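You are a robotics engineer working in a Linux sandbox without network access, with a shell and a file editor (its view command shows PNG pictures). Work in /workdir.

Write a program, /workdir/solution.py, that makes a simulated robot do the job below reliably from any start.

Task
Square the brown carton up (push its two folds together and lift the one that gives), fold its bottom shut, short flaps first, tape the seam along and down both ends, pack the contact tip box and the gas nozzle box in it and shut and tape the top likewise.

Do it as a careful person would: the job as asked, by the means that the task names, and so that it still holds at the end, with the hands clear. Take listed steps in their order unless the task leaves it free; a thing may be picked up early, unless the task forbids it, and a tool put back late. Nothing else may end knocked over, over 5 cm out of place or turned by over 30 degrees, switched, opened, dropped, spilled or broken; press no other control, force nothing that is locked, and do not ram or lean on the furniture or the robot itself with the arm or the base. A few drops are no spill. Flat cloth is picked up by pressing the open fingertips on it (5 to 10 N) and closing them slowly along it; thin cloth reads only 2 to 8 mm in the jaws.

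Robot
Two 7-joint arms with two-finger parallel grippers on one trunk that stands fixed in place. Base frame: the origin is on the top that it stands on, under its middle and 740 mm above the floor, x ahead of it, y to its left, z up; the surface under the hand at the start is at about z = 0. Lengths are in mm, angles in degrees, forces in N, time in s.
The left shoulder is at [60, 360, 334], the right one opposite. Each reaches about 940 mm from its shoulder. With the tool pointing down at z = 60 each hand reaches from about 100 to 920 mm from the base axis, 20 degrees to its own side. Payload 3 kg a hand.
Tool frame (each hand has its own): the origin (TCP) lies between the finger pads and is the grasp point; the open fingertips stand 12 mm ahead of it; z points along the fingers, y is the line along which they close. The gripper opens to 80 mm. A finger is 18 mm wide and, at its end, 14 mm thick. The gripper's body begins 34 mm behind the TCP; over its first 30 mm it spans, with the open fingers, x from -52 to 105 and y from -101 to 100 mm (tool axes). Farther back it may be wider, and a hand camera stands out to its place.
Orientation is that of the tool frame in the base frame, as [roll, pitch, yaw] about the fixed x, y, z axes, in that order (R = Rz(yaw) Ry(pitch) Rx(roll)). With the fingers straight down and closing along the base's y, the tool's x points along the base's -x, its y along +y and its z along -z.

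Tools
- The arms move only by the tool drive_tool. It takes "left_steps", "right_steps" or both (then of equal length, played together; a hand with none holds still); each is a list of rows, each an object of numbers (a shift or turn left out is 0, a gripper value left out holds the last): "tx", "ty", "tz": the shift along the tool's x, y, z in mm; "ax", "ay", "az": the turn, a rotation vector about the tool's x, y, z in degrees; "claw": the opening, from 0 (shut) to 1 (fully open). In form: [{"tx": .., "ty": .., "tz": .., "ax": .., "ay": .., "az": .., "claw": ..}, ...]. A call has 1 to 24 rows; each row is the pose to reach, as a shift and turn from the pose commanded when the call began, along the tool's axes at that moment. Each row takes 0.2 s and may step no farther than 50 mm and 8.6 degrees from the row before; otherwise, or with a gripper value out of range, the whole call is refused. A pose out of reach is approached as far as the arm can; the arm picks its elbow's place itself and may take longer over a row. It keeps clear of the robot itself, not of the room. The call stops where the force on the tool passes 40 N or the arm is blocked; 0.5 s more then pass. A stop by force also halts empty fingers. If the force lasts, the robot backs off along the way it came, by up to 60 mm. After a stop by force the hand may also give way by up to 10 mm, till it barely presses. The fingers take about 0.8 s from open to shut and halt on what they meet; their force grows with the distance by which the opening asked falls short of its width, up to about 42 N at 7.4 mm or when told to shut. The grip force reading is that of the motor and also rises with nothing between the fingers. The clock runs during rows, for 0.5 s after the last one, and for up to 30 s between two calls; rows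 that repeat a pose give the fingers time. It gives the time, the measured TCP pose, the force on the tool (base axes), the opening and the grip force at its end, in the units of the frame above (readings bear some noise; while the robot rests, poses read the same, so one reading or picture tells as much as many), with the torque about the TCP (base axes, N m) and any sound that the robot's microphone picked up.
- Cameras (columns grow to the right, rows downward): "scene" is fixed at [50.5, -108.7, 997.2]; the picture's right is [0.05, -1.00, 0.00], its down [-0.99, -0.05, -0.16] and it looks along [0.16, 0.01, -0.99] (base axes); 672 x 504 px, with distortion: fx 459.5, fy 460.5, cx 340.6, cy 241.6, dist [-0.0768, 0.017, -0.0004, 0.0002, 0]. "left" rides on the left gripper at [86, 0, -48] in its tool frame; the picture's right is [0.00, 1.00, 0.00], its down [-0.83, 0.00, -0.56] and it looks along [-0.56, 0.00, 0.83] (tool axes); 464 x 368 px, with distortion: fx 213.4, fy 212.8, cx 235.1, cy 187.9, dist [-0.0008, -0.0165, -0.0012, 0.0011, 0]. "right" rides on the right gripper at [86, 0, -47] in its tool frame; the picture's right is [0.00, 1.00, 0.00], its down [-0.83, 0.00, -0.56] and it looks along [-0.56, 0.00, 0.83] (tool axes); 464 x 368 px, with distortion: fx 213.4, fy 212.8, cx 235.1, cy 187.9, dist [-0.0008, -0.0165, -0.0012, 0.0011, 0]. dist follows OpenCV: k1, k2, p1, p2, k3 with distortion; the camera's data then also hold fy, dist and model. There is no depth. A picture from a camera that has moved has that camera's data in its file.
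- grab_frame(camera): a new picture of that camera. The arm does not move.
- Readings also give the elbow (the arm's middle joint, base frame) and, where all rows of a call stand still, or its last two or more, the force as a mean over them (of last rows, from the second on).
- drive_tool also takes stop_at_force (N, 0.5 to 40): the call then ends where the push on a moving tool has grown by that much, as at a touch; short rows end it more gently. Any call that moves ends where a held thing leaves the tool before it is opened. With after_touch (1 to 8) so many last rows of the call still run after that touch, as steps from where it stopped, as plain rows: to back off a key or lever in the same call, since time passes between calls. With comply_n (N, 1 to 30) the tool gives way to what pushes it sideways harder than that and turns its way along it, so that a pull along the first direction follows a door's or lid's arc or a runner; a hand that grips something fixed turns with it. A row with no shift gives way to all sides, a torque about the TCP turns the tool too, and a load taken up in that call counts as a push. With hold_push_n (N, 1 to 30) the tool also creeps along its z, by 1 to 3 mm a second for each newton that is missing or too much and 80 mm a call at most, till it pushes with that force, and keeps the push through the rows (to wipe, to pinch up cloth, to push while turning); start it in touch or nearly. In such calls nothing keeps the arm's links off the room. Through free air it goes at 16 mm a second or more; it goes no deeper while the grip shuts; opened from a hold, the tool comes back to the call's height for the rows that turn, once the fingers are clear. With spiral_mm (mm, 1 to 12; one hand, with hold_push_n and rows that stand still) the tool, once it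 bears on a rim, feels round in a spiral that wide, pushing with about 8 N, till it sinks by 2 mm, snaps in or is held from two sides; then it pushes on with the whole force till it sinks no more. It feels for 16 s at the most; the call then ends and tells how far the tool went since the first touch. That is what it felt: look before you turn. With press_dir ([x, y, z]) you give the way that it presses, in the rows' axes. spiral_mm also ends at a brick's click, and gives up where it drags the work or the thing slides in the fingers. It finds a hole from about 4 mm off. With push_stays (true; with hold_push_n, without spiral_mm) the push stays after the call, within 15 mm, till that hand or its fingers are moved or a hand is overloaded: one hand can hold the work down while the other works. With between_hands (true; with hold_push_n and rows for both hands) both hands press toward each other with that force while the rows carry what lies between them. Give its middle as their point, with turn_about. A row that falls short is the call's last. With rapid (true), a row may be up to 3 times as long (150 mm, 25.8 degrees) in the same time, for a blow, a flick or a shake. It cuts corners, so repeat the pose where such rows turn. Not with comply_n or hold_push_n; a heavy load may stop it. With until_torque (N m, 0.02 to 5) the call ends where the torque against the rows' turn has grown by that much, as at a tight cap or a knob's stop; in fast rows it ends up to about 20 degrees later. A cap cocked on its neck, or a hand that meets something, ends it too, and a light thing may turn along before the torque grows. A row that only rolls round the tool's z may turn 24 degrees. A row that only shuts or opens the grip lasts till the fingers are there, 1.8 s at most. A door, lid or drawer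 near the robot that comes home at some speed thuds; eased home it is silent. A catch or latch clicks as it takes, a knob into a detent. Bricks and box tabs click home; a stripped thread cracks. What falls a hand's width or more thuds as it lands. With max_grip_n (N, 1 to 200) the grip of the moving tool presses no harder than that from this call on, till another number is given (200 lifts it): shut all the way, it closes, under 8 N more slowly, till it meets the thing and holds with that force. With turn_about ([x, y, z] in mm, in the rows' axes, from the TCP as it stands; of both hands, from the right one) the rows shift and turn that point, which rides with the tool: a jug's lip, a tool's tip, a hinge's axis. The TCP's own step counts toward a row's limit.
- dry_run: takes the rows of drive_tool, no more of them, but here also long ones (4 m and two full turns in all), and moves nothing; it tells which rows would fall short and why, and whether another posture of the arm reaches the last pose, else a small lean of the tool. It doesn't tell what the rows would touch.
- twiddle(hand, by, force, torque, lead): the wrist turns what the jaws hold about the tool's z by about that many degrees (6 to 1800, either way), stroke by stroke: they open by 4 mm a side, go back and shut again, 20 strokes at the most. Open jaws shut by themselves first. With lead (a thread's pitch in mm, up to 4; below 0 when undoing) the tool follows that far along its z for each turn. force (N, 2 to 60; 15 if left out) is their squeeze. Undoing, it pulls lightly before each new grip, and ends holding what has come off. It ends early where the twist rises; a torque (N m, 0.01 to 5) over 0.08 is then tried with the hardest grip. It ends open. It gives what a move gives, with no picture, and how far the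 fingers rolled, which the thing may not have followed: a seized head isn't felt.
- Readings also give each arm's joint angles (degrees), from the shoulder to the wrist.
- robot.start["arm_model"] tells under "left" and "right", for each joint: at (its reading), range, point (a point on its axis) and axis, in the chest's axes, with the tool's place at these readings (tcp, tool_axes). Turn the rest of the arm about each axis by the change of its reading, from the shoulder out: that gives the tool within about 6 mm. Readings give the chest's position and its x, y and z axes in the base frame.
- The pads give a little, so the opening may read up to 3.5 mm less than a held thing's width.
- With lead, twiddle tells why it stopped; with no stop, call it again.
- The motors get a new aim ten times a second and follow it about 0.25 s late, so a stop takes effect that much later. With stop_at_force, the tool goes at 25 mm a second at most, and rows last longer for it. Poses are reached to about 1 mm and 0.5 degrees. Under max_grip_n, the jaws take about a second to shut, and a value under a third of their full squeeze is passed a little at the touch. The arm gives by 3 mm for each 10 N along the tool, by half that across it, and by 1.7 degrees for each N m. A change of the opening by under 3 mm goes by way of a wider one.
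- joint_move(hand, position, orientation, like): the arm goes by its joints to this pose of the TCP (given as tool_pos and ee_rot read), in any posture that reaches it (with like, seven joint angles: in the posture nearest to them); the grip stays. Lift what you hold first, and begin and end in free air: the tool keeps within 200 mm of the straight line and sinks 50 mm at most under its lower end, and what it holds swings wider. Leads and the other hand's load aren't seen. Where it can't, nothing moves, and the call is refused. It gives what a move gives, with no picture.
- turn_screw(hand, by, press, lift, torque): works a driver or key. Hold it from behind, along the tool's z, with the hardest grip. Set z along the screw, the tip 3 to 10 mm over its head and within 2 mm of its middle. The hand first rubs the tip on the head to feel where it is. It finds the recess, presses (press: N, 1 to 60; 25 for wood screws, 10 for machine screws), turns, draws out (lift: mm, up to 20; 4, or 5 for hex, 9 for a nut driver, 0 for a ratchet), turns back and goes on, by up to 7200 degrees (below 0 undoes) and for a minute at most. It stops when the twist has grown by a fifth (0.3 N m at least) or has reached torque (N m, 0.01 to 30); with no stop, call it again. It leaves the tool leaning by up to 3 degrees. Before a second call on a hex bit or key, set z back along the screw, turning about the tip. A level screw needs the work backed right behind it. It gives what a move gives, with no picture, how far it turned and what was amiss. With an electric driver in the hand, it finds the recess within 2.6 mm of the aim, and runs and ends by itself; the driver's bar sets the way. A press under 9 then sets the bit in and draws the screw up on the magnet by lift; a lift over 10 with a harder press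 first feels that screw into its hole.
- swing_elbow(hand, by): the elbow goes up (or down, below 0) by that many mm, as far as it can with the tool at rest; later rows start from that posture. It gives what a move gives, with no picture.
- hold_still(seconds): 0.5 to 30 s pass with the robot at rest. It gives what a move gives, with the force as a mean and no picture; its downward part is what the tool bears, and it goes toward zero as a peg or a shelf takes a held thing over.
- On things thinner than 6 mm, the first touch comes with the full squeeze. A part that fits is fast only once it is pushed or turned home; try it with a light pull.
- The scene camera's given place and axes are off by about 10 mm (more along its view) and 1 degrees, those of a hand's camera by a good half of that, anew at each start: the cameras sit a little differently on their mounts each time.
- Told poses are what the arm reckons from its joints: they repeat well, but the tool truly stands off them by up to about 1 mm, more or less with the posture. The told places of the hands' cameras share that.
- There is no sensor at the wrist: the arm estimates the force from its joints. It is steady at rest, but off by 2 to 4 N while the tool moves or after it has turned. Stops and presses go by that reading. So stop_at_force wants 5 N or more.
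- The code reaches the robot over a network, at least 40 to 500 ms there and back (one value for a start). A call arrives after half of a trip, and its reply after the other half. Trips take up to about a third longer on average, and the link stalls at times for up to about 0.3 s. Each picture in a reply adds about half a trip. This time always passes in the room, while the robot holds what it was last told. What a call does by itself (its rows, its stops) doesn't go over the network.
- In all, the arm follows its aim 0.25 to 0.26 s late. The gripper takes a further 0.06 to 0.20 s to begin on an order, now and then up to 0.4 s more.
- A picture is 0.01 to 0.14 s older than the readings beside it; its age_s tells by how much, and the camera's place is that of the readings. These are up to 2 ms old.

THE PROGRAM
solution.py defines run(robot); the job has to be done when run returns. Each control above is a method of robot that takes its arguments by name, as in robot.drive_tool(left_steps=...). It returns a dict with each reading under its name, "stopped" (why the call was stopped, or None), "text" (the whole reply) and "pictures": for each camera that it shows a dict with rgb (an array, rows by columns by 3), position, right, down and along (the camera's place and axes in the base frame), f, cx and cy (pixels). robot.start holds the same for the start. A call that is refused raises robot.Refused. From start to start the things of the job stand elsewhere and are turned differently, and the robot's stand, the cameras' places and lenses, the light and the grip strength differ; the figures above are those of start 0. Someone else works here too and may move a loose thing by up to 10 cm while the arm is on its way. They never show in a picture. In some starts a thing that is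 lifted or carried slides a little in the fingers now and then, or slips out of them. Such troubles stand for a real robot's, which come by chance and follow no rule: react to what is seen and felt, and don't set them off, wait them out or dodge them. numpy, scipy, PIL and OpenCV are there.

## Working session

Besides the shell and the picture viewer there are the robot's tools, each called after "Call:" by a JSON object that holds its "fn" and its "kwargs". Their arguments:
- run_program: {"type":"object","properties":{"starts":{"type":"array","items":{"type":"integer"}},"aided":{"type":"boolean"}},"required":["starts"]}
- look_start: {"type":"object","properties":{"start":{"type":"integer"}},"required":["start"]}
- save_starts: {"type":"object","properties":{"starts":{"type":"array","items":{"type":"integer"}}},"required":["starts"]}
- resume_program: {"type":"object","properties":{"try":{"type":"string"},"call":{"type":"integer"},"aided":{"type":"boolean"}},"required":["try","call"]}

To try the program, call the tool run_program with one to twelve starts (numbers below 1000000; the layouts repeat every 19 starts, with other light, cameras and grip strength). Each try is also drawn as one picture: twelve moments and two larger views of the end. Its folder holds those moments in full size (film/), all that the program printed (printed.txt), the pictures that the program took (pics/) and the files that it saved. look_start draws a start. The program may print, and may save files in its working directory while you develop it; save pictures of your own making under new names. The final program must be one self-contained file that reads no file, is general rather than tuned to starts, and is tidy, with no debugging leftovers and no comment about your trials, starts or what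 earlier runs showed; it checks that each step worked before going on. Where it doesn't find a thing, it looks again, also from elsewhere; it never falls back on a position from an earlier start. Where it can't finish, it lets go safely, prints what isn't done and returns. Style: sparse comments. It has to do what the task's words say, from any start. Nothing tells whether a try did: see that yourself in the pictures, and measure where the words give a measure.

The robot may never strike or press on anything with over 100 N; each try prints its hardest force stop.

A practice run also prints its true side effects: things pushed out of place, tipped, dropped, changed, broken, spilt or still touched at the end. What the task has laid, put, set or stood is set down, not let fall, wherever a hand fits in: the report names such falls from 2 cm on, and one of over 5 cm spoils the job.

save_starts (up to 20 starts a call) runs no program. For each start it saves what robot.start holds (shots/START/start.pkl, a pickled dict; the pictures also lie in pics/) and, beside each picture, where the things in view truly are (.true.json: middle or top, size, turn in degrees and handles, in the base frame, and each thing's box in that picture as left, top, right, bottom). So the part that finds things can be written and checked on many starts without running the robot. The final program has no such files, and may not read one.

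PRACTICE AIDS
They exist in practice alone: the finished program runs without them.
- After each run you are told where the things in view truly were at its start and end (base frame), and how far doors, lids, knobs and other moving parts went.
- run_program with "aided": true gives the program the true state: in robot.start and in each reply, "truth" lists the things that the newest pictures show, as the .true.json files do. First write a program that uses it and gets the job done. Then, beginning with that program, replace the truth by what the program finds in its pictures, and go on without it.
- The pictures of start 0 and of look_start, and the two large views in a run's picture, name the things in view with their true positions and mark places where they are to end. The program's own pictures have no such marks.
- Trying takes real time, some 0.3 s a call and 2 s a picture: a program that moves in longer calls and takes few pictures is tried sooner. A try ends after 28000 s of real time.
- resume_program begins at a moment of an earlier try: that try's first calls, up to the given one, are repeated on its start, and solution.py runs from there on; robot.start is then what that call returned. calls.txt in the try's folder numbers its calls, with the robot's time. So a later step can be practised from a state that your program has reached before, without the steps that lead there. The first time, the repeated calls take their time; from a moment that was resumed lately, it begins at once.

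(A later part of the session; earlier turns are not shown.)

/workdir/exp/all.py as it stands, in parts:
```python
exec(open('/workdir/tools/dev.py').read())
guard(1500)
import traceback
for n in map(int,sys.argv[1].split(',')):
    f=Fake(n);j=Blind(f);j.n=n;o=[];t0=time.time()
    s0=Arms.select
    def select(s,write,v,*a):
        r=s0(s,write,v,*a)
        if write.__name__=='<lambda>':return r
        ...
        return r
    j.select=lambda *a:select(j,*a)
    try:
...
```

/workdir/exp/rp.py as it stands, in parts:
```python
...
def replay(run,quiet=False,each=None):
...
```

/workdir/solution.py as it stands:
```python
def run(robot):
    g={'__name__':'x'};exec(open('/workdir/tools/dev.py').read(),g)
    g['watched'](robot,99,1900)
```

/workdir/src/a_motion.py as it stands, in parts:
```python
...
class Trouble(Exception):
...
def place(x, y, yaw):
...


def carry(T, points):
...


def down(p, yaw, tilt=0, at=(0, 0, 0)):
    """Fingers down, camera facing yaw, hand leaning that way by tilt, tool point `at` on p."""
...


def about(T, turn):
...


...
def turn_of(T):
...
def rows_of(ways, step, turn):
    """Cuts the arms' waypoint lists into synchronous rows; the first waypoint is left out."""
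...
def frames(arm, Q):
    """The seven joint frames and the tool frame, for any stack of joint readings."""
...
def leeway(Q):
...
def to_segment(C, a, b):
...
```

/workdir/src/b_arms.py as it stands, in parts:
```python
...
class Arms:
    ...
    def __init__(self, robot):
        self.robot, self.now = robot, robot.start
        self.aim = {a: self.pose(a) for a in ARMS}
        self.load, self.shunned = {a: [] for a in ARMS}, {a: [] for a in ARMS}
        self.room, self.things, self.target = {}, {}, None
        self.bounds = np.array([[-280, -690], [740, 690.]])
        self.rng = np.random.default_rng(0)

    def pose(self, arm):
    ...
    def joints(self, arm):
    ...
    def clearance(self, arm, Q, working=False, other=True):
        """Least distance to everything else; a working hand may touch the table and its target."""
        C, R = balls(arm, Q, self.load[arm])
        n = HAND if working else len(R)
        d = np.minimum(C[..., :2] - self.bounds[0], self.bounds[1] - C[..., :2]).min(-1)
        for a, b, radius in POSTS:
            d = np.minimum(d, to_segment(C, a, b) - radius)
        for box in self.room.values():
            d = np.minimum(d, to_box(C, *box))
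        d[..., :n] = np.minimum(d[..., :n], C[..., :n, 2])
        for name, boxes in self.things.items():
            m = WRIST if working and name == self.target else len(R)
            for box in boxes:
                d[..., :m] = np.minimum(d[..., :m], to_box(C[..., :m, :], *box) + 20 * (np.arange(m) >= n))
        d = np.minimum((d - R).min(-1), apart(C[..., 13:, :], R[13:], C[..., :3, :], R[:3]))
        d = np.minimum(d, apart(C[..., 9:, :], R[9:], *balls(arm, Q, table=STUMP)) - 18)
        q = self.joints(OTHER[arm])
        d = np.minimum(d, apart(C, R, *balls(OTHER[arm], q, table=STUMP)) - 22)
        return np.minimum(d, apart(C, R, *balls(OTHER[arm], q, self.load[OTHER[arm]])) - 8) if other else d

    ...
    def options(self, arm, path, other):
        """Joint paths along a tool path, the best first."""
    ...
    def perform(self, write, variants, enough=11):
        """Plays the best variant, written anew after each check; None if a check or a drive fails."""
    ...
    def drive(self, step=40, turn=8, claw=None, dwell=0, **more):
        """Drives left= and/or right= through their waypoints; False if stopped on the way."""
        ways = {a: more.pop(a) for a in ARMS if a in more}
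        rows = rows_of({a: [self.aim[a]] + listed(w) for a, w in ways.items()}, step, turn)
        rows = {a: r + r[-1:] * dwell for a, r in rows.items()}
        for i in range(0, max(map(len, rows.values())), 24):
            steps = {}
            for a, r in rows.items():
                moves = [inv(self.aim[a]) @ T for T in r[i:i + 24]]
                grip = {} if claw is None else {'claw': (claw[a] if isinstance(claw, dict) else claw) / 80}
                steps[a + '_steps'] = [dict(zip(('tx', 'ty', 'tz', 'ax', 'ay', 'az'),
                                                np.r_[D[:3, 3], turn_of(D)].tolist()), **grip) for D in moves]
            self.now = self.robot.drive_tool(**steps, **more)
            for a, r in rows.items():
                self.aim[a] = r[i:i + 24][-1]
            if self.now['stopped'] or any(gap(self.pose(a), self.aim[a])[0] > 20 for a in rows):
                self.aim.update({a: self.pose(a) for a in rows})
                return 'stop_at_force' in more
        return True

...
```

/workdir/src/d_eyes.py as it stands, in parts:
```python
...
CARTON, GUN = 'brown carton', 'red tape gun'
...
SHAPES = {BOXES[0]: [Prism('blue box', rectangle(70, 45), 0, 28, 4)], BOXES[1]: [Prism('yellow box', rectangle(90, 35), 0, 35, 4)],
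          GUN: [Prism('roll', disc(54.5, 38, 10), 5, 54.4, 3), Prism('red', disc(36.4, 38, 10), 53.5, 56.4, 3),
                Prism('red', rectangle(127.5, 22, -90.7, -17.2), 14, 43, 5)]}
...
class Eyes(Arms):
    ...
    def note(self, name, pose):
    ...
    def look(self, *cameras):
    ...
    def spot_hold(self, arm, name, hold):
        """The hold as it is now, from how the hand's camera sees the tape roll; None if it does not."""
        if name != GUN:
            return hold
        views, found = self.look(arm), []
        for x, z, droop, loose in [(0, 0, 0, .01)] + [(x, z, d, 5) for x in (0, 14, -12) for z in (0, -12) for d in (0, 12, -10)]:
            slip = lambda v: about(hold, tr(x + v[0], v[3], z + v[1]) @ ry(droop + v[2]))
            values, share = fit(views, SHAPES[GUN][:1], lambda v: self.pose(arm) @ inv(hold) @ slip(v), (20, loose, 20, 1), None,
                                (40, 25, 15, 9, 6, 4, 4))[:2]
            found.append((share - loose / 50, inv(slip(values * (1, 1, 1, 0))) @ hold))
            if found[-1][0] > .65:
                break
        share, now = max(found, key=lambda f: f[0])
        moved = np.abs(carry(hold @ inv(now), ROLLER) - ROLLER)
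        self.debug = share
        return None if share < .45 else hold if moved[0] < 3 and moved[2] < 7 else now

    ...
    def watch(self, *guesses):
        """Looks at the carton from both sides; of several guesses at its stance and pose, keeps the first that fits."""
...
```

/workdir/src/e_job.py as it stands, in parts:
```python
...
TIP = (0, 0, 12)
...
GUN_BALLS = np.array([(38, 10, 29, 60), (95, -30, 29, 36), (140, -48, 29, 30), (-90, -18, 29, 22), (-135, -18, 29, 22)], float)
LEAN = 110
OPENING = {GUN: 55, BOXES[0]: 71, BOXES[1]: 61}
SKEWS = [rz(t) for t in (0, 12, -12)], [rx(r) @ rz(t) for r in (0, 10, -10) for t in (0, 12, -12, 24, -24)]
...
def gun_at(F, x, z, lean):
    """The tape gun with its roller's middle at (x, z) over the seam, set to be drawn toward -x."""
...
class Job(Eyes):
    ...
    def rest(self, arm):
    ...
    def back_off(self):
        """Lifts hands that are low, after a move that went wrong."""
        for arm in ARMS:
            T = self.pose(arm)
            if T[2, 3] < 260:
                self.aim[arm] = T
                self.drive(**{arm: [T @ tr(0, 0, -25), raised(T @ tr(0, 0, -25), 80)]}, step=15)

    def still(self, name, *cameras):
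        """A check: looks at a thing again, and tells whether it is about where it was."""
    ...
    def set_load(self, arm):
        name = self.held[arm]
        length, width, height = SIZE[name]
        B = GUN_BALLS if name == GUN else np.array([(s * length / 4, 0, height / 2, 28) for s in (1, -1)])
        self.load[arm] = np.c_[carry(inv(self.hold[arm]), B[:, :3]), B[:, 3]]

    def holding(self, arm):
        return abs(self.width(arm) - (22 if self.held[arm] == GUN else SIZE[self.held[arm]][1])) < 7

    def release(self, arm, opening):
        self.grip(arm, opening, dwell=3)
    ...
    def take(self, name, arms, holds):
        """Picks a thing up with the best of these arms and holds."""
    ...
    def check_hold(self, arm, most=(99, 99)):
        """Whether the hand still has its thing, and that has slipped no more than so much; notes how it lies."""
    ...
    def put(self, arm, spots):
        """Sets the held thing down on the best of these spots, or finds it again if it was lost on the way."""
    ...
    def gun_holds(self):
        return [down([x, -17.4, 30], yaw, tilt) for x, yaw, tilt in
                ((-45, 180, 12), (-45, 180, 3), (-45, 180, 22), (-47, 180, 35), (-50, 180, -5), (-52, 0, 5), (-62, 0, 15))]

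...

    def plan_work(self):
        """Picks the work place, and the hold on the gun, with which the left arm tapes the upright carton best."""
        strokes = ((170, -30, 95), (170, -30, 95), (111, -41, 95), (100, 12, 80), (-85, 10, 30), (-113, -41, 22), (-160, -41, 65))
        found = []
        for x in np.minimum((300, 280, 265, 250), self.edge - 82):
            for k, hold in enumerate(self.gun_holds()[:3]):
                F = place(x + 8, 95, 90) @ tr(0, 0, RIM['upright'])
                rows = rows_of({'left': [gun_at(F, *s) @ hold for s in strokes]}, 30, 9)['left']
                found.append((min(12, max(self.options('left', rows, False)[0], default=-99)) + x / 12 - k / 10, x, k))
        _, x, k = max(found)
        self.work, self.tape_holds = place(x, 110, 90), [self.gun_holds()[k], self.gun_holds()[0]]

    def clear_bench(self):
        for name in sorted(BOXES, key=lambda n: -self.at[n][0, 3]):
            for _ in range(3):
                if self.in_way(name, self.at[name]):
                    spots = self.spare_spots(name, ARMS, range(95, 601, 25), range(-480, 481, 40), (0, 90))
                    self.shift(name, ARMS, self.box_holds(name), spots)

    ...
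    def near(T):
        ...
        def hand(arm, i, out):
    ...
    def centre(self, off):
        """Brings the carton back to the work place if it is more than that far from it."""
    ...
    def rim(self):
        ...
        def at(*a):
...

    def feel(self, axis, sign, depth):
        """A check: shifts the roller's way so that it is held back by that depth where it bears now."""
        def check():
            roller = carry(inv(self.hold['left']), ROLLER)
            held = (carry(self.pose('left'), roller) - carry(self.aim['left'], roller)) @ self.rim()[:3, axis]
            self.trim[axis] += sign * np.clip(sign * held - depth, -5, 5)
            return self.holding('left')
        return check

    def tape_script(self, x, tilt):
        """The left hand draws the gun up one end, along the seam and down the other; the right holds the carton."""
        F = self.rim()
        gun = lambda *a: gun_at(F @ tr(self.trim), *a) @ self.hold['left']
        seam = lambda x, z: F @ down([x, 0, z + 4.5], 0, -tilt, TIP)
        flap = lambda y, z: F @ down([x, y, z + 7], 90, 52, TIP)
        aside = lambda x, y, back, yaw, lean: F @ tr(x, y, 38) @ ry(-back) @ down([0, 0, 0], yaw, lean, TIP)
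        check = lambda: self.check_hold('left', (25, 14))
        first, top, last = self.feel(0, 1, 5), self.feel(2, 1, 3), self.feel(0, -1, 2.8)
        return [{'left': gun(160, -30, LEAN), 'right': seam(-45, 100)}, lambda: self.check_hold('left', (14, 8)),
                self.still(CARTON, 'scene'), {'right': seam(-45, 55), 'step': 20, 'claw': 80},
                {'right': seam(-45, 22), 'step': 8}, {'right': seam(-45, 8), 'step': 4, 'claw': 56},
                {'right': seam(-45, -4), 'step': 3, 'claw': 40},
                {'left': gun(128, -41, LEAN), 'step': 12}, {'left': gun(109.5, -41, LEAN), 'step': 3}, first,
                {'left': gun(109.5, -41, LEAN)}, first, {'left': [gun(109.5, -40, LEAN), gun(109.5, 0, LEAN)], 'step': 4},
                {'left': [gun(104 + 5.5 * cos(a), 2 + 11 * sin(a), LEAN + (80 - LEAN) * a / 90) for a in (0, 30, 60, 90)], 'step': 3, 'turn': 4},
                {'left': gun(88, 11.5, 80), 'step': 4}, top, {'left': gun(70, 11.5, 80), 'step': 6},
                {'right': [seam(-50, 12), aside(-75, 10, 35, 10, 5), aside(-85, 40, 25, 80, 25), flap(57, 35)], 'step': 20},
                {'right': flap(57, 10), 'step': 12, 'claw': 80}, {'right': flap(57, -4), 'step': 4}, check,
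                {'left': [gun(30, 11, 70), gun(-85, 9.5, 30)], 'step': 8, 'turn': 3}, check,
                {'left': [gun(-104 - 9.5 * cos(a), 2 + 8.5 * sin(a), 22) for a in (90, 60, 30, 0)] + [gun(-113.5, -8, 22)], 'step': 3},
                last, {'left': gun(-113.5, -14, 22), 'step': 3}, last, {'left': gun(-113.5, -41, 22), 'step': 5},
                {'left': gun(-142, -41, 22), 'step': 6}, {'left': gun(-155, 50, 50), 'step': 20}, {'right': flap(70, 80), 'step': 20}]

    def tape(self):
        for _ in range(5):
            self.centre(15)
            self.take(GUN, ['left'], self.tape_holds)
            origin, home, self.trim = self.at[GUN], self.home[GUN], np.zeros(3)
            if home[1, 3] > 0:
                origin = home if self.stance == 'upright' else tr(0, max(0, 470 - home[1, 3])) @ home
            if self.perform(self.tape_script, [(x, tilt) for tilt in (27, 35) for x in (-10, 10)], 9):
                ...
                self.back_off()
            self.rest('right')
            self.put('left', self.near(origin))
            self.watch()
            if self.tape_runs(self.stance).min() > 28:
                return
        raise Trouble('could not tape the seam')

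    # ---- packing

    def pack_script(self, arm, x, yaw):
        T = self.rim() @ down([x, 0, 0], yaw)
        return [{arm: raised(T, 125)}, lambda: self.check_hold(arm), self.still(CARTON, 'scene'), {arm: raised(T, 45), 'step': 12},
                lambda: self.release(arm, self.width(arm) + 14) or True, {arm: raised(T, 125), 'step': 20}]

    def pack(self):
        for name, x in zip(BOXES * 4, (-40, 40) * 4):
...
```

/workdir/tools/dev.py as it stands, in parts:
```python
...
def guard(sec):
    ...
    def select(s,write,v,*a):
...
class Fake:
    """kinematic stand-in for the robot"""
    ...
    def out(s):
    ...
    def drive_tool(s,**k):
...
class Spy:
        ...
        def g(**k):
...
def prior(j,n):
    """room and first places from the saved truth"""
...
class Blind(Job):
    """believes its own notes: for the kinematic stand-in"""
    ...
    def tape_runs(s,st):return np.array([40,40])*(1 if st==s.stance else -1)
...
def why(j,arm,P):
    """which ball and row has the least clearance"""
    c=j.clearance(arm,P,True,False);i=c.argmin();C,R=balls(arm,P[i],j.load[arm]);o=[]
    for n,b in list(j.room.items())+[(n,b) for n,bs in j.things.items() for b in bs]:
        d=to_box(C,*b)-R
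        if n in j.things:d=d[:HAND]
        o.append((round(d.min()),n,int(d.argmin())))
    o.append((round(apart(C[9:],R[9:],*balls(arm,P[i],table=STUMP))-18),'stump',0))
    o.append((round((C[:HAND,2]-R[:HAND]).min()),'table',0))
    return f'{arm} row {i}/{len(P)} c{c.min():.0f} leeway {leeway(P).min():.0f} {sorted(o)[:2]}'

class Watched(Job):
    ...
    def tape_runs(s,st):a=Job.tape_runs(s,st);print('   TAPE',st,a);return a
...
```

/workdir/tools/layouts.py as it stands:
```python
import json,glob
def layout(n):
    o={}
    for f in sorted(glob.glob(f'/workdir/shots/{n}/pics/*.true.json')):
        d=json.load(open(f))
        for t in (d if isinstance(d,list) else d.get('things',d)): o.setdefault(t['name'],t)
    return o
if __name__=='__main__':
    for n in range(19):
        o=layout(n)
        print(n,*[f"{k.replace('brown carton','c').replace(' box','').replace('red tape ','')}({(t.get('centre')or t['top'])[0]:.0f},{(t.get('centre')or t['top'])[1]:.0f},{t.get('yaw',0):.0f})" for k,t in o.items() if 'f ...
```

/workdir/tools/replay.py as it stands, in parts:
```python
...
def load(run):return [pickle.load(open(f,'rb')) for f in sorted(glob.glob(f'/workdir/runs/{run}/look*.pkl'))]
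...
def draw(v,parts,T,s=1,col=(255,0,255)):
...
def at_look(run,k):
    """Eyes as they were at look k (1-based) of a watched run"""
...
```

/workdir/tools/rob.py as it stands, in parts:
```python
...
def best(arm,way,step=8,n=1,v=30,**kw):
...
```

```bash
cd /workdir; python3 - <<'E'
s=open('src/e_job.py').read()
s=s.replace("LEAN = 110\n","")
a=s.index("    def feel(self");b=s.index("    # ---- packing")
s=s[:a]+'''    def feel(self, axis, sign, depth):
        """A check: shifts the roller's way so that it is held back by that depth where it bears now."""
        def check():
            roller = carry(inv(self.hold['left']), ROLLER)
            held = (carry(self.pose('left'), roller) - carry(self.aim['left'], roller)) @ self.rim()[:3, axis]
            self.trim[axis] += sign * np.clip(sign * held - depth, -5, 5)
            return self.holding('left')
        return check

    def listen(self):
        """A check: the roller is to press harder unless the tape has been heard to come off its roll."""
        self.sink += 1.5 * ('rip' not in self.heard)
        return True

    def tape_script(self, x, tilt):
        """The left hand draws the gun up one end, along the seam and down the other; the right holds the carton."""
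        F, wall = self.rim(), 108.5 - self.sink
        gun = lambda *a: gun_at(F @ tr(self.trim), *a) @ self.hold['left']
        seam = lambda x, z: F @ down([x, 0, z + 4.5], 0, -tilt, TIP)
        flap = lambda y, z: F @ down([x, y, z + 7], 90, 52, TIP)
        aside = lambda x, y, back, yaw, lean: F @ tr(x, y, 38) @ ry(-back) @ down([0, 0, 0], yaw, lean, TIP)
        check = lambda: self.check_hold('left', (25, 14))
        first, top, last = self.feel(0, 1, 6), self.feel(2, 1, 3), self.feel(0, -1, 3.6)
        press = {'left': gun(wall, -42, 108), 'step': 3}
        return [{'left': gun(160, -30, 108), 'right': seam(-45, 100)}, lambda: self.check_hold('left', (14, 8)),
                self.still(CARTON, 'scene'), {'right': seam(-45, 55), 'step': 20, 'claw': 80},
                {'right': seam(-45, 22), 'step': 8}, {'right': seam(-45, 8), 'step': 4, 'claw': 56},
                {'right': seam(-45, -4), 'step': 3, 'claw': 40}, {'left': gun(128, -42, 108), 'step': 12},
                press, first, press, first, press, self.listen, press, self.listen, press, {'left': gun(wall, 0, 108), 'step': 4},
                {'left': [gun(104 + (wall - 104) * cos(a), 2 + 11 * sin(a), 108 - a * .31) for a in (0, 30, 60, 90)], 'step': 3, 'turn': 4},
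                {'left': gun(88, 11.5, 80), 'step': 4}, top, {'left': gun(70, 11.5, 80), 'step': 6},
                {'right': [seam(-50, 12), aside(-75, 10, 35, 10, 5), aside(-85, 40, 25, 80, 25), flap(57, 35)], 'step': 20},
                {'right': flap(57, 10), 'step': 12, 'claw': 80}, {'right': flap(57, -4), 'step': 4}, check,
                {'left': [gun(30, 11, 70), gun(-85, 9.5, 30)], 'step': 8, 'turn': 3}, check,
                {'left': [gun(-104 - 8.5 * cos(a), 2 + 8.5 * sin(a), 22) for a in (90, 60, 30, 0)] + [gun(-112.5, -8, 22)], 'step': 3},
                last, {'left': gun(-112.5, -14, 22), 'step': 3}, last, {'left': gun(-112.5, -42, 22), 'step': 4},
                {'left': gun(-140, -41, 22), 'step': 6}, {'left': gun(-150, 50, 50), 'step': 20}, {'right': flap(70, 80), 'step': 20}]

    def lay_tape(self):
        """One pass of the gun, planned anew if the gun has sagged in the fingers or the carton has moved."""
        for _ in range(3):
            self.trim, self.sink, self.heard = np.zeros(3), 0, ''
            if self.check_hold('left') and self.perform(self.tape_script, [(x, tilt) for tilt in (27, 35) for x in (-10, 10)], 8):
                self.flaps[:] = 90
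                return
            if self.trim.any() or not self.holding('left'):
                break
        self.back_off()

    def tape(self):
        for _ in range(5):
            self.centre(12)
            self.take(GUN, ['left'], self.gun_holds()[:2])
            origin, home = self.at[GUN], self.home[GUN]
            if home[1, 3] > 0:
                origin = home if self.stance == 'upright' else tr(0, max(0, self.work[1, 3] + 370 - home[1, 3])) @ home
            self.lay_tape()
            self.rest('right')
            self.put('left', self.near(origin))
            self.watch()
            if self.tape_runs(self.stance).min() > 28:
                return
        raise Trouble('could not tape the seam')

'''+s[b:]
a=s.index("    def plan_work(self");b=s.index("    def clear_bench")
s=s[:a]+'''    def plan_work(self):
        """Picks the work place at which the left arm tapes the upright carton best."""
        strokes = ((160, -30, 108), (160, -30, 108), (108, -42, 108), (100, 12, 80), (-85, 10, 30), (-113, -42, 22), (-150, -41, 50))
        found = []
        for x in np.minimum((288, 276, 264), self.edge - 82):
            y = 120 + (x - 264) / 2
            F = place(x + 6, y - 6, 90) @ tr(0, 0, RIM['upright'])
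            rows = rows_of({'left': [gun_at(F, *s) @ self.gun_holds()[0] for s in strokes]}, 30, 9)['left']
            found.append((min(8, max(self.options('left', rows, False)[0], default=-99)) + x / 12, x, y))
        self.work = place(*max(found)[1:], 90)

'''+s[b:]
s=s.replace("((-45, 180, 12), (-45, 180, 3), (-45, 180, 22), (-47, 180, 35), (-50, 180, -5), (-52, 0, 5), (-62, 0, 15))",
 "((-45, 180, 25), (-45, 180, 18), (-45, 180, 10), (-45, 180, 3), (-50, 180, -5), (-52, 0, 5), (-62, 0, 15))")
s=s.replace("""        B = GUN_BALLS if name == GUN else np.array([(s * length / 4, 0, height / 2, 28) for s in (1, -1)])
        self.load[arm] = np.c_[carry(inv(self.hold[arm]), B[:, :3]), B[:, 3]]""",
"""        B = GUN_BALLS if name == GUN else np.array([(s * length / 4, 0, height / 2, 28) for s in (1, -1)])
        sagged = [about(self.hold[arm], ry(-droop)) @ self.hold[arm] for droop in (0, self.sag(arm))]
        self.load[arm] = np.vstack([np.c_[carry(inv(hold), B[:, :3]), B[:, 3]] for hold in sagged])

    def sag(self, arm):
        \"\"\"How far the held thing could still tip in the fingers before its tail meets the hand.\"\"\"
        return 28 - np.degrees(np.arcsin(self.hold[arm][0, 2]))""")
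open('src/e_job.py','w').write(s)
s=open('src/b_arms.py').read()
s=s.replace("self.room, self.things, self.target = {}, {}, None","self.room, self.things, self.target, self.heard = {}, {}, None, ''")
s=s.replace("""            self.now = self.robot.drive_tool(**steps, **more)
""","""            self.now = self.robot.drive_tool(**steps, **more)
            self.heard += str(self.now.get('heard') or '')
""")
open('src/b_arms.py','w').write(s)
E
python3 - <<'E'
exec(open('/workdir/tools/dev.py').read())
for x,y,t in ((-45,180,25),(-45,180,3),(-62,0,15)):
    H=down([x,-17.4,30],y,t);s=28-np.degrees(np.arcsin(H[0,2]));H2=about(H,ry(-s))@H
    print(s,carry(H@inv(H2),ROLLER))
E
(python3 exp/all.py 0,2,8,6,16,1,3,4,5,7 > /tmp/o1 2>&1 & python3 exp/all.py 9,10,11,12,13,14,15,17,18 > /tmp/o2 2>&1; wait); cat /tmp/o1 /tmp/o2 | sed 's/shortr:1[0-9] //g;s/second_longr:1[0-9] //g;s/first_longlr:1[0-9] //g;s/pick[lr]:1[0-9] //g;s/put[lr]:1[0-9] //g;s/pack[lr]:1[0-9] //g'
```

```text
3.000000000000007 [140.7 -50.   19.3]
25.000000000000014 [123.2 -50.  -49.5]
43.0 [  85.8  -50.  -109.2]
0 | | pickr:4 putr:9 | | dragl:12 squarelr:6 | ["left row 13/18 c30 leeway 13 [(30, 'gas nozzle box', 15), (58, 'table', 0)]", "right row 14/18 c-7 leeway 5 [(-68, 'brown carton', 17), (46, 'table', 0)]"] rolllr:-2 TROUBLE the arms cannot follow the planned move sim 194 cpu 14 288.0
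2 | | pickr:9 | | dragl:14 squarelr:6 | ["left row 13/18 c30 leeway 13 [(30, 'gas nozzle box', 15), (58, 'table', 0)]", "right row 14/18 c-7 leeway 5 [(-68, 'brown carton', 17), (46, 'table', 0)]"] rolllr:-2 TROUBLE the arms cannot follow the planned move sim 173 cpu 12 288.0
8 | | pickr:4 | pickr:9 | dragl:13 squarelr:6 | rolllr:4 | shortl:6 | tapelr:6 | rolllr:6 | | | tapelr:7 | | sim 824 cpu 60 264.0
6 | | pickr:8 | ["right row 3/8 c1 leeway 33 [(87, 'contact tip box', 17), (115, 'table', 0)]"] pickr:1 | dragl:14 squarelr:6 | ["left row 13/18 c35 leeway 13 [(35, 'gas nozzle box', 15), (58, 'table', 0)]", "right row 14/18 c-1 leeway 5 [(-62, 'brown carton', 17), (46, 'table', 0)]"] rolllr:1 | shortl:7 shortr:9 | tapelr:8 | rolllr:9 | packl:6 | shortl:4 | tapelr:13 | | sim 801 cpu 41 276.0
16 | | | pickl:9 | dragl:13 squarelr:6 | ["left row 13/18 c30 leeway 13 [(30, 'gas nozzle box', 15), (58, 'table', 0)]", "right row 14/18 c-7 leeway 5 [(-68, 'brown carton', 17), (46, 'table', 0)]"] rolllr:-2 TROUBLE the arms cannot follow the planned move sim 197 cpu 14 288.0
1 | | | pickr:9 putr:9 | dragr:13 squarelr:5 | rolllr:8 | shortl:7 shortr:9 | pickl:7 tapelr:9 putl:6 | rolllr:8 | pickl:7 packl:6 | shortl:4 | pickl:9 tapelr:11 putl:6 | | sim 713 cpu 31 273.0
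3 | | | pickl:9 | dragr:11 squarelr:6 | rolllr:12 | shortl:8 | tapelr:13 | rolllr:11 | pickr:9 pickl:9 packl:7 | shortr:7 | tapelr:13 | | sim 748 cpu 32 288.0
4 | | | | dragr:12 squarelr:6 | rolllr:8 | shortl:7 shortr:9 | pickl:7 tapelr:9 putl:6 | rolllr:8 | | shortr:7 | pickl:9 tapelr:11 putl:6 | | sim 720 cpu 34 273.0
5 | | | | dragr:14 squarelr:6 | rolllr:12 | shortl:8 | tapelr:9 | rolllr:10 | | shortr:7 | tapelr:13 | | sim 724 cpu 30 288.0
7 | | | pickl:9 ["right row 4/8 c0 leeway 1 [(41, 'stump', 0), (80, 'gas nozzle box', 17)]"] pickr:1 | dragr:13 squarelr:6 | rolllr:12 | shortl:8 | tapelr:13 | rolllr:11 | | shortr:7 | tapelr:13 | | sim 737 cpu 28 288.0
9 | | | putr:9 pickr:8 putr:9 | dragr:13 squarelr:6 | rolllr:12 | shortl:8 | tapelr:13 | rolllr:11 | pickr:9 packl:7 | shortl:5 | tapelr:13 | | sim 747 cpu 36 288.0
10 | | | pickr:9 putr:9 | dragr:13 squarelr:6 | rolllr:12 | shortl:8 | tapelr:13 | rolllr:11 | pickr:9 | shortr:7 | tapelr:13 | | sim 751 cpu 29 288.0
11 | | | pickl:9 | dragr:14 squarelr:6 | rolllr:9 | shortl:8 | tapelr:13 | rolllr:7 | pickr:9 | shortr:7 | tapelr:13 | | sim 747 cpu 32 288.0
12 | | | pickl:8 | dragr:14 squarelr:6 | rolllr:12 | shortl:8 | tapelr:13 | rolllr:11 | pickr:9 packl:7 | shortr:7 | tapelr:13 | | sim 754 cpu 34 288.0
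13 | | | putr:9 | dragr:13 squarelr:6 | rolllr:9 | shortl:8 | tapelr:8 | rolllr:7 | pickr:9 | shortr:7 | tapelr:13 | | sim 731 cpu 33 288.0
14 | | | putr:9 | dragr:13 squarelr:6 | rolllr:12 | shortl:8 | tapelr:13 | rolllr:11 | pickr:9 | shortr:7 | tapelr:13 | | sim 747 cpu 30 288.0
15 | | | putr:9 | dragr:13 squarelr:6 | rolllr:12 | shortl:8 | tapelr:13 | rolllr:11 | pickr:9 packl:7 | shortr:7 | tapelr:13 | | sim 763 cpu 35 288.0
17 | | | | dragr:12 squarelr:6 | rolllr:6 | shortl:8 | tapelr:8 | rolllr:7 | pickr:9 packl:7 | shortr:7 | tapelr:13 | | sim 718 cpu 33 288.0
18 | | | | dragr:11 squarelr:6 | rolllr:9 | shortl:8 | tapelr:10 | rolllr:7 | pickr:9 | shortr:7 | tapelr:13 | | sim 738 cpu 25 288.0
```

```bash
cd /workdir; python3 - <<'E'
s=open('tools/dev.py').read()
s=s.replace("""    o.append((round((C[:HAND,2]""","""    for k,(a,b,r) in enumerate(POSTS):d=to_segment(C,a,b)-r-R;o.append((round(d.min()),f'post{k}',int(d.argmin())))
    o.append((round((C[:HAND,2]""")
s=s.replace("if n in j.things:d=d[:HAND]","if n in j.things:d=d[:WRIST if n==j.target else HAND]")
open('tools/dev.py','w').write(s)
E
cat > exp/r90.py <<'E'
exec(open('/workdir/tools/dev.py').read())
guard(500)
n=int(sys.argv[1]);f=Fake(n);j=Blind(f);j.n=n;prior(j,n)
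for b in (*BOXES,GUN):j.things.pop(b)
for a in ARMS:f.q[a]=REST.copy();f.T[a]=frames(a,REST)[7]
j.now=f.out();j.aim={a:j.pose(a) for a in ARMS};j.stance='lying';j.note(CARTON,place(297,-45,90))
for x,y in eval(sys.argv[2]):
  j.work=place(x,y,90)
  for roll in (-150,-135,-125,-110):
    o=[]
    for lean in (0,8,15,25):
      v,w,P=j.select(j.roll_script,[(90,35,roll,lean)],99);o.append('%.0f'%w)
      if P and lean==15:t=[why(j,a,p)[:70] for a,p in P.items() if min(leeway(p).min(),j.clearance(a,p,True,False).min()/2)<7]
    print(x,y,roll,*o,t,flush=True)
E
(python3 exp/r90.py 8 "[(264,120)]" > /tmp/o8 &  python3 exp/r90.py 0 "[(288,132),(288,110)]" > /tmp/o0; wait); cat /tmp/o8 /tmp/o0
```

```text
264 120 -150 3 2 3 4 ["right row 14/18 c4 leeway 5 [(4, 'brown carton', 14), (56, 'table', 0)"]
264 120 -135 5 3 2 4 ["right row 14/18 c2 leeway 14 [(2, 'brown carton', 14), (66, 'table', 0"]
264 120 -125 5 5 3 3 ["right row 14/18 c3 leeway 14 [(3, 'brown carton', 14), (77, 'table', 0"]
264 120 -110 4 7 6 4 ["right row 14/18 c11 leeway 15 [(11, 'brown carton', 14), (93, 'table',"]
288 132 -150 -2 -4 -3 -2 ["right row 14/18 c-8 leeway 2 [(-8, 'brown carton', 14), (56, 'table', "]
288 132 -135 1 -2 -4 -2 ["right row 14/18 c-10 leeway 11 [(-10, 'brown carton', 14), (66, 'table"]
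288 132 -125 4 0 -2 -4 ["right row 14/18 c-7 leeway 14 [(-7, 'brown carton', 14), (77, 'table',"]
288 132 -110 8 5 3 -1 ["right row 14/18 c3 leeway 17 [(3, 'brown carton', 14), (93, 'table', 0"]
288 110 -150 8 7 8 8 ["right row 14/18 c14 leeway 7 [(14, 'brown carton', 14), (56, 'table', "]
288 110 -135 9 8 7 9 ["right row 14/18 c11 leeway 8 [(11, 'brown carton', 14), (66, 'table', "]
288 110 -125 8 9 8 8 ["right row 14/18 c13 leeway 12 [(13, 'brown carton', 14), (77, 'table',"]
288 110 -110 7 10 10 9 []
```

```bash
cd /workdir; sed -i 's/m = WRIST if working and name == self.target else len(R)/m = WRIST - 2 if working and name == self.target else len(R)/' src/b_arms.py; sed -i 's/WRIST if n==j.target/WRIST-2 if n==j.target/' tools/dev.py
(python3 exp/all.py 0,2,8 > /tmp/o1 2>&1 & python3 exp/all.py 6,16,7 > /tmp/o2 2>&1; wait); cat /tmp/o1 /tmp/o2 | sed 's/shortr:1[0-9] //g;s/second_longr:1[0-9] //g;s/first_longlr:1[0-9] //g;s/pick[lr]:1[0-9] //g;s/put[lr]:1[0-9] //g;s/pack[lr]:1[0-9] //g'; for s in 39 40 45 46 51; do grep -hE " > (pick|put|pack|square|roll|drag|slide)" runs/046_start$s/log.txt | sed 's/  */ /g' | awk -F'] ' '{split($2,a," "); if (a[1]<7) print}' | cut -c1-140 | sort -u | head -8; done
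```

```text
0 | | pickr:4 putr:9 | | dragl:12 squarelr:6 | rolllr:14 | shortl:8 | pickl:4 tapelr:13 | rolllr:11 | packl:7 | shortl:5 | pickl:7 tapelr:11 | putr:2 | sim 809 cpu 30 288.0
2 | | pickr:9 | | dragl:14 squarelr:6 | rolllr:14 | shortl:8 | tapelr:8 | rolllr:10 | packl:7 | shortl:5 | tapelr:14 | | sim 795 cpu 30 288.0
8 | | pickr:4 | pickr:9 | dragl:13 squarelr:6 | rolllr:14 | shortl:6 | tapelr:6 | rolllr:6 | | | tapelr:7 | | sim 821 cpu 54 264.0
6 | | pickr:8 | ["right row 3/8 c1 leeway 33 [(1, 'post0', 24), (4, 'post1', 24)]"] pickr:1 | dragl:14 squarelr:6 | rolllr:14 | shortl:7 | tapelr:8 | rolllr:9 | packl:6 | shortl:4 | tapelr:13 | | sim 798 cpu 32 276.0
16 | | | pickl:9 | dragl:13 squarelr:6 | rolllr:14 | shortl:8 | tapelr:8 | rolllr:10 | packl:7 | shortl:5 | tapelr:11 | | sim 824 cpu 38 288.0
7 | | | pickl:9 ["right row 4/8 c0 leeway 1 [(0, 'post1', 26), (8, 'post0', 29)]"] pickr:1 | dragr:13 squarelr:6 | rolllr:12 | shortl:8 | tapelr:13 | rolllr:11 | | shortr:7 | tapelr:13 | | sim 737 cpu 31 288.0
 > roll_script [180, -13, -165, 15] 6 l[ 64 42 -72 167 84 111 -170] m5 c22 r[ 83 20 -48 161 117 82 -152] m13 c60 2.3s
 > square_script [] 5 l[-16 -39 81 170 57 43 -74] m4 c37 r[ 56 13 -35 144 -157 -27 82] m6 c66 0.7s
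 > roll_script [180, -13, -165, 15] 5 l[ 61 37 -71 168 83 107 -170] m4 c17 r[ 81 19 -46 160 116 82 -152] m14 c60 1.9s
 > square_script [] 3 l[ 64 14 -40 144 -154 -27 82] m6 c64 r[-16 -49 83 171 66 52 -80] m3 c22 0.4s
 > pick_script ['contact tip box', 'left'] -20 l[-130 -41 -133 125 -100 65 -38] m25 c-43 0.0s
 > pick_script ['contact tip box', 'left'] -4 l[ 32 43 45 115 -23 40 88] m28 c-11 0.1s
 > pick_script ['contact tip box', 'left'] -6 l[-149 -44 -133 115 -30 41 -86] m15 c-13 0.0s
 > pick_script ['contact tip box', 'right'] -2 r[-29 38 81 164 126 -32 -74] m1 c-7 0.1s
 > pick_script ['contact tip box', 'right'] -4 r[ 64 12 -33 162 -145 -22 -2] m6 c-9 0.1s
 > pick_script ['contact tip box', 'right'] -49 r[ 121 5 -75 167 -155 -13 -158] m-11 c-34 0.0s
 > pick_script ['contact tip box', 'right'] -49 r[ 121 5 -75 167 -155 -13 22] m-11 c-34 0.0s
 > pick_script ['contact tip box', 'right'] 1 r[-40 -54 94 169 74 82 -20] m0 c14 0.1s
 > pick_script ['gas nozzle box', 'left'] -1 l[ -12 47 83 155 -73 61 -176] m17 c-5 0.0s
 > pick_script ['gas nozzle box', 'left'] -3 l[ -60 -26 128 140 -137 -30 -98] m3 c-8 0.3s
 > pick_script ['gas nozzle box', 'left'] -3 l[ 79 15 -27 153 -114 -23 -140] m10 c-7 0.1s
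 > pick_script ['gas nozzle box', 'left'] -3 l[133 4 -49 159 -16 29 -32] m13 c-7 0.1s
 > pick_script ['gas nozzle box', 'left'] 5 l[ 110 22 -40 138 -148 -28 94] m5 c9 0.2s
 > pick_script ['gas nozzle box', 'right'] -1 r[ 54 8 18 157 -61 8 82] m10 c-5 0.1s
 > pick_script ['gas nozzle box', 'right'] -3 r[ -35 -39 107 146 -100 -30 -44] m3 c-7 0.2s
 > pick_script ['gas nozzle box', 'right'] -3 r[ 14 17 58 153 -39 23 58] m21 c-8 0.1s
 > square_script [] 5 l[-16 -46 83 169 63 50 -74] m5 c30 r[ 57 14 -38 143 -154 -28 76] m5 c67 0.6s
```

```bash
cd /workdir; cat > exp/h4.py <<'E'
exec(open('/workdir/tools/replay.py').read())
ims=[]
for run,k in (('046_start46',42),('046_start46',43),('045_start46',68),('045_start46',69),('046_start40',32),('046_start45',23)):
    e,d,V=at_look(run,k);arm=V[0].camera
    if d['what']!='spot_hold':print('not',d['what']);continue
    hold=d['hold'][arm];t0=time.time();H=e.spot_hold(arm,GUN,hold);g=d['truth'][GUN]
    c,h=carry(hold@inv(e.pose(arm)),[g['centre'],g['handles'][0]]);v=c-h
    print(run,k,e.debug,None if H is None else (carry(hold@inv(H),(0,0,29))-(0,0,29),turn_of(hold@inv(H))[1]),'true',c-[0,0,29],-np.degrees(np.arctan2(v[2],v[0])),time.time()-t0)
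    ims.append(draw(e.views[0],SHAPES[GUN][:1],e.pose(arm)@inv(hold if H is None else H)))
cv2.imwrite('v/a.png',np.vstack([np.hstack(ims[:2]),np.hstack(ims[2:4])])[...,::-1])
E
python3 exp/h4.py
```

```text
046_start46 42 0.30000000000000004 None true [ -1.    0.4 -19.2] 17.08971598493004 0.297588586807251
046_start46 43 0.5875 (array([-12.4,   0. , -21. ]), np.float64(16.00061228485109)) true [-10.    0.1 -23.3] 15.651405040192074 0.2977943420410156
045_start46 68 0.45434545454545455 (array([ -2. ,   0. , -19.1]), np.float64(17.963097172127014)) true [ -0.1  -0.2 -20.7] 18.062814264459796 0.29496145248413086
045_start46 69 0.44166666666666665 None true [  1.   -0.5 -22.7] 16.23822852124137 0.29900145530700684
not watch
046_start45 23 0.7420698183869558 (array([ -2.7,   0. , -13. ]), np.float64(16.217151647826434)) true [ -1.6  -0.  -13.5] 15.96692758935664 0.06904077529907227
```

View /workdir/v/a.png

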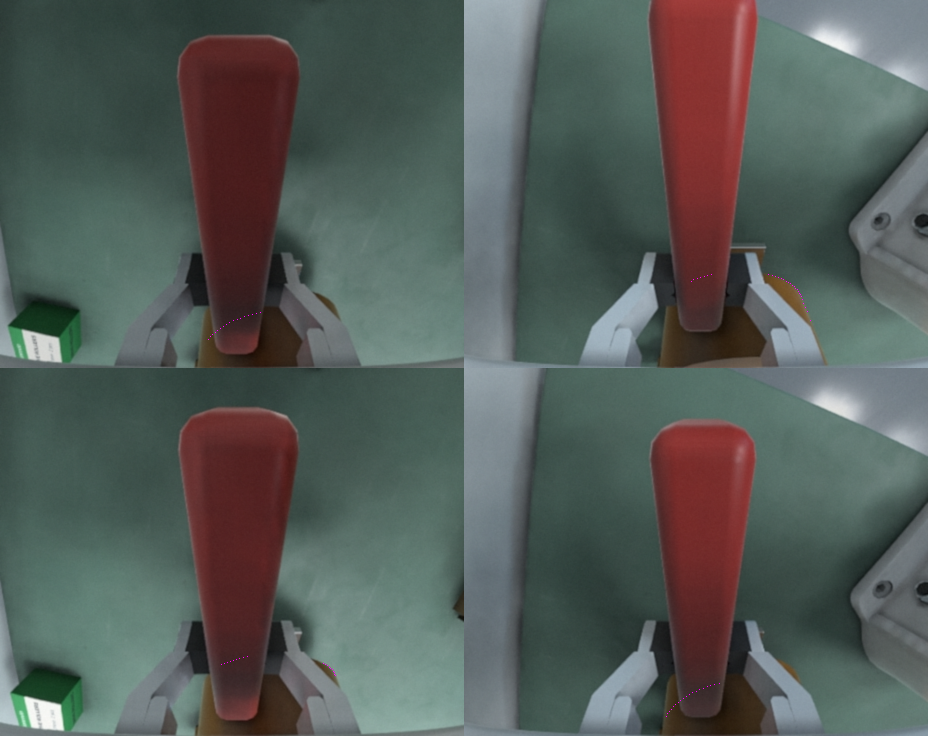

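```bash
cd /workdir; python3 - <<'E'
s=open('src/d_eyes.py').read()
s=s.replace('''from how the hand's camera sees the tape roll; None if it does not."""''','''from how the hand's camera sees the gun's roll or handle; None if it does not."""''')
s=s.replace("views, found = self.look(arm), []\n        for x, z, droop","views, found, part = self.look(arm), [], SHAPES[GUN][0 if hold[0, 0] > 0 else 2]\n        for x, z, droop")
s=s.replace("fit(views, SHAPES[GUN][:1], lambda","fit(views, [part], lambda").replace("for d in (0, 12, -10)]:","for d in (0, 15, -10)]:")
open('src/d_eyes.py','w').write(s)
s=open('src/e_job.py').read()
s=s.replace('''        """Lifts hands that are low, after a move that went wrong."""
        for arm in ARMS:
            T = self.pose(arm)
            if T[2, 3] < 260:''','''        """Lifts hands that are close to something, after a move that went wrong."""
        for arm in ARMS:
            T = self.pose(arm)
            if T[2, 3] < 330 and self.clearance(arm, self.joints(arm), other=False) < 12:''')
open('src/e_job.py','w').write(s)
E
sed -i "s/('046_start40',32),/('046_start46',6),/;s/SHAPES\[GUN\]\[:1\]/SHAPES[GUN][2:]/" exp/h4.py; python3 exp/h4.py; grep -m2 "hold#" runs/046_start46/log.txt
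```

```text
046_start46 42 0.7826127459755966 (array([  1.2,   0. , -15.6]), np.float64(14.632596331899151)) true [ -1.    0.4 -19.2] 17.08971598493004 0.03661966323852539
046_start46 43 0.7813048145130277 (array([-19.6,   0. , -11.6]), np.float64(10.786690493835415)) true [-10.    0.1 -23.3] 15.651405040192074 0.027073383331298828
045_start46 68 0.6551431219037842 (array([  0.2,   0. , -16. ]), np.float64(14.979622257359392)) true [ -0.1  -0.2 -20.7] 18.062814264459796 0.02888798713684082
045_start46 69 0.6509437616703645 (array([ -0.4,   0. , -17.8]), np.float64(13.347923473457938)) true [  1.   -0.5 -22.7] 16.23822852124137 0.055307626724243164
046_start46 6 0.7711698053359985 (array([-0.,  0., -0.]), np.float64(-2.765814025956239e-17)) true [2.3 0.6 0.9] 0.5277098616476997 0.03125429153442383
046_start45 23 0.7420698183869558 (array([ -2.7,   0. , -13. ]), np.float64(16.23011032789922)) true [ -1.6  -0.  -13.5] 15.96692758935664 0.0549006462097168
   hold#5 0.86 [0.2 0.  3.4] -4 true [1.8 0.2 3.9] -4
   hold#6 0.77 [-0.  0. -0.] -0 true [2.3 0.6 0.9] 1
```

```bash
cd /workdir; sed -i 's/99,1900/99,2300/' solution.py; python3 exp/all.py 1 | cut -c1-300
```

```text
1 | | | pickr:9 putr:9 | dragr:13 squarelr:5 | rolllr:8 | shortl:7 shortr:9 first_longlr:14 second_longr:13 | pickl:7 tapelr:9 putl:6 | rolllr:8 | pickr:11 packr:13 pickl:7 packl:6 | shortl:4 shortr:14 first_longlr:14 second_longr:13 | pickl:9 tapelr:11 putl:6 | | sim 713 cpu 28 273.0
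```

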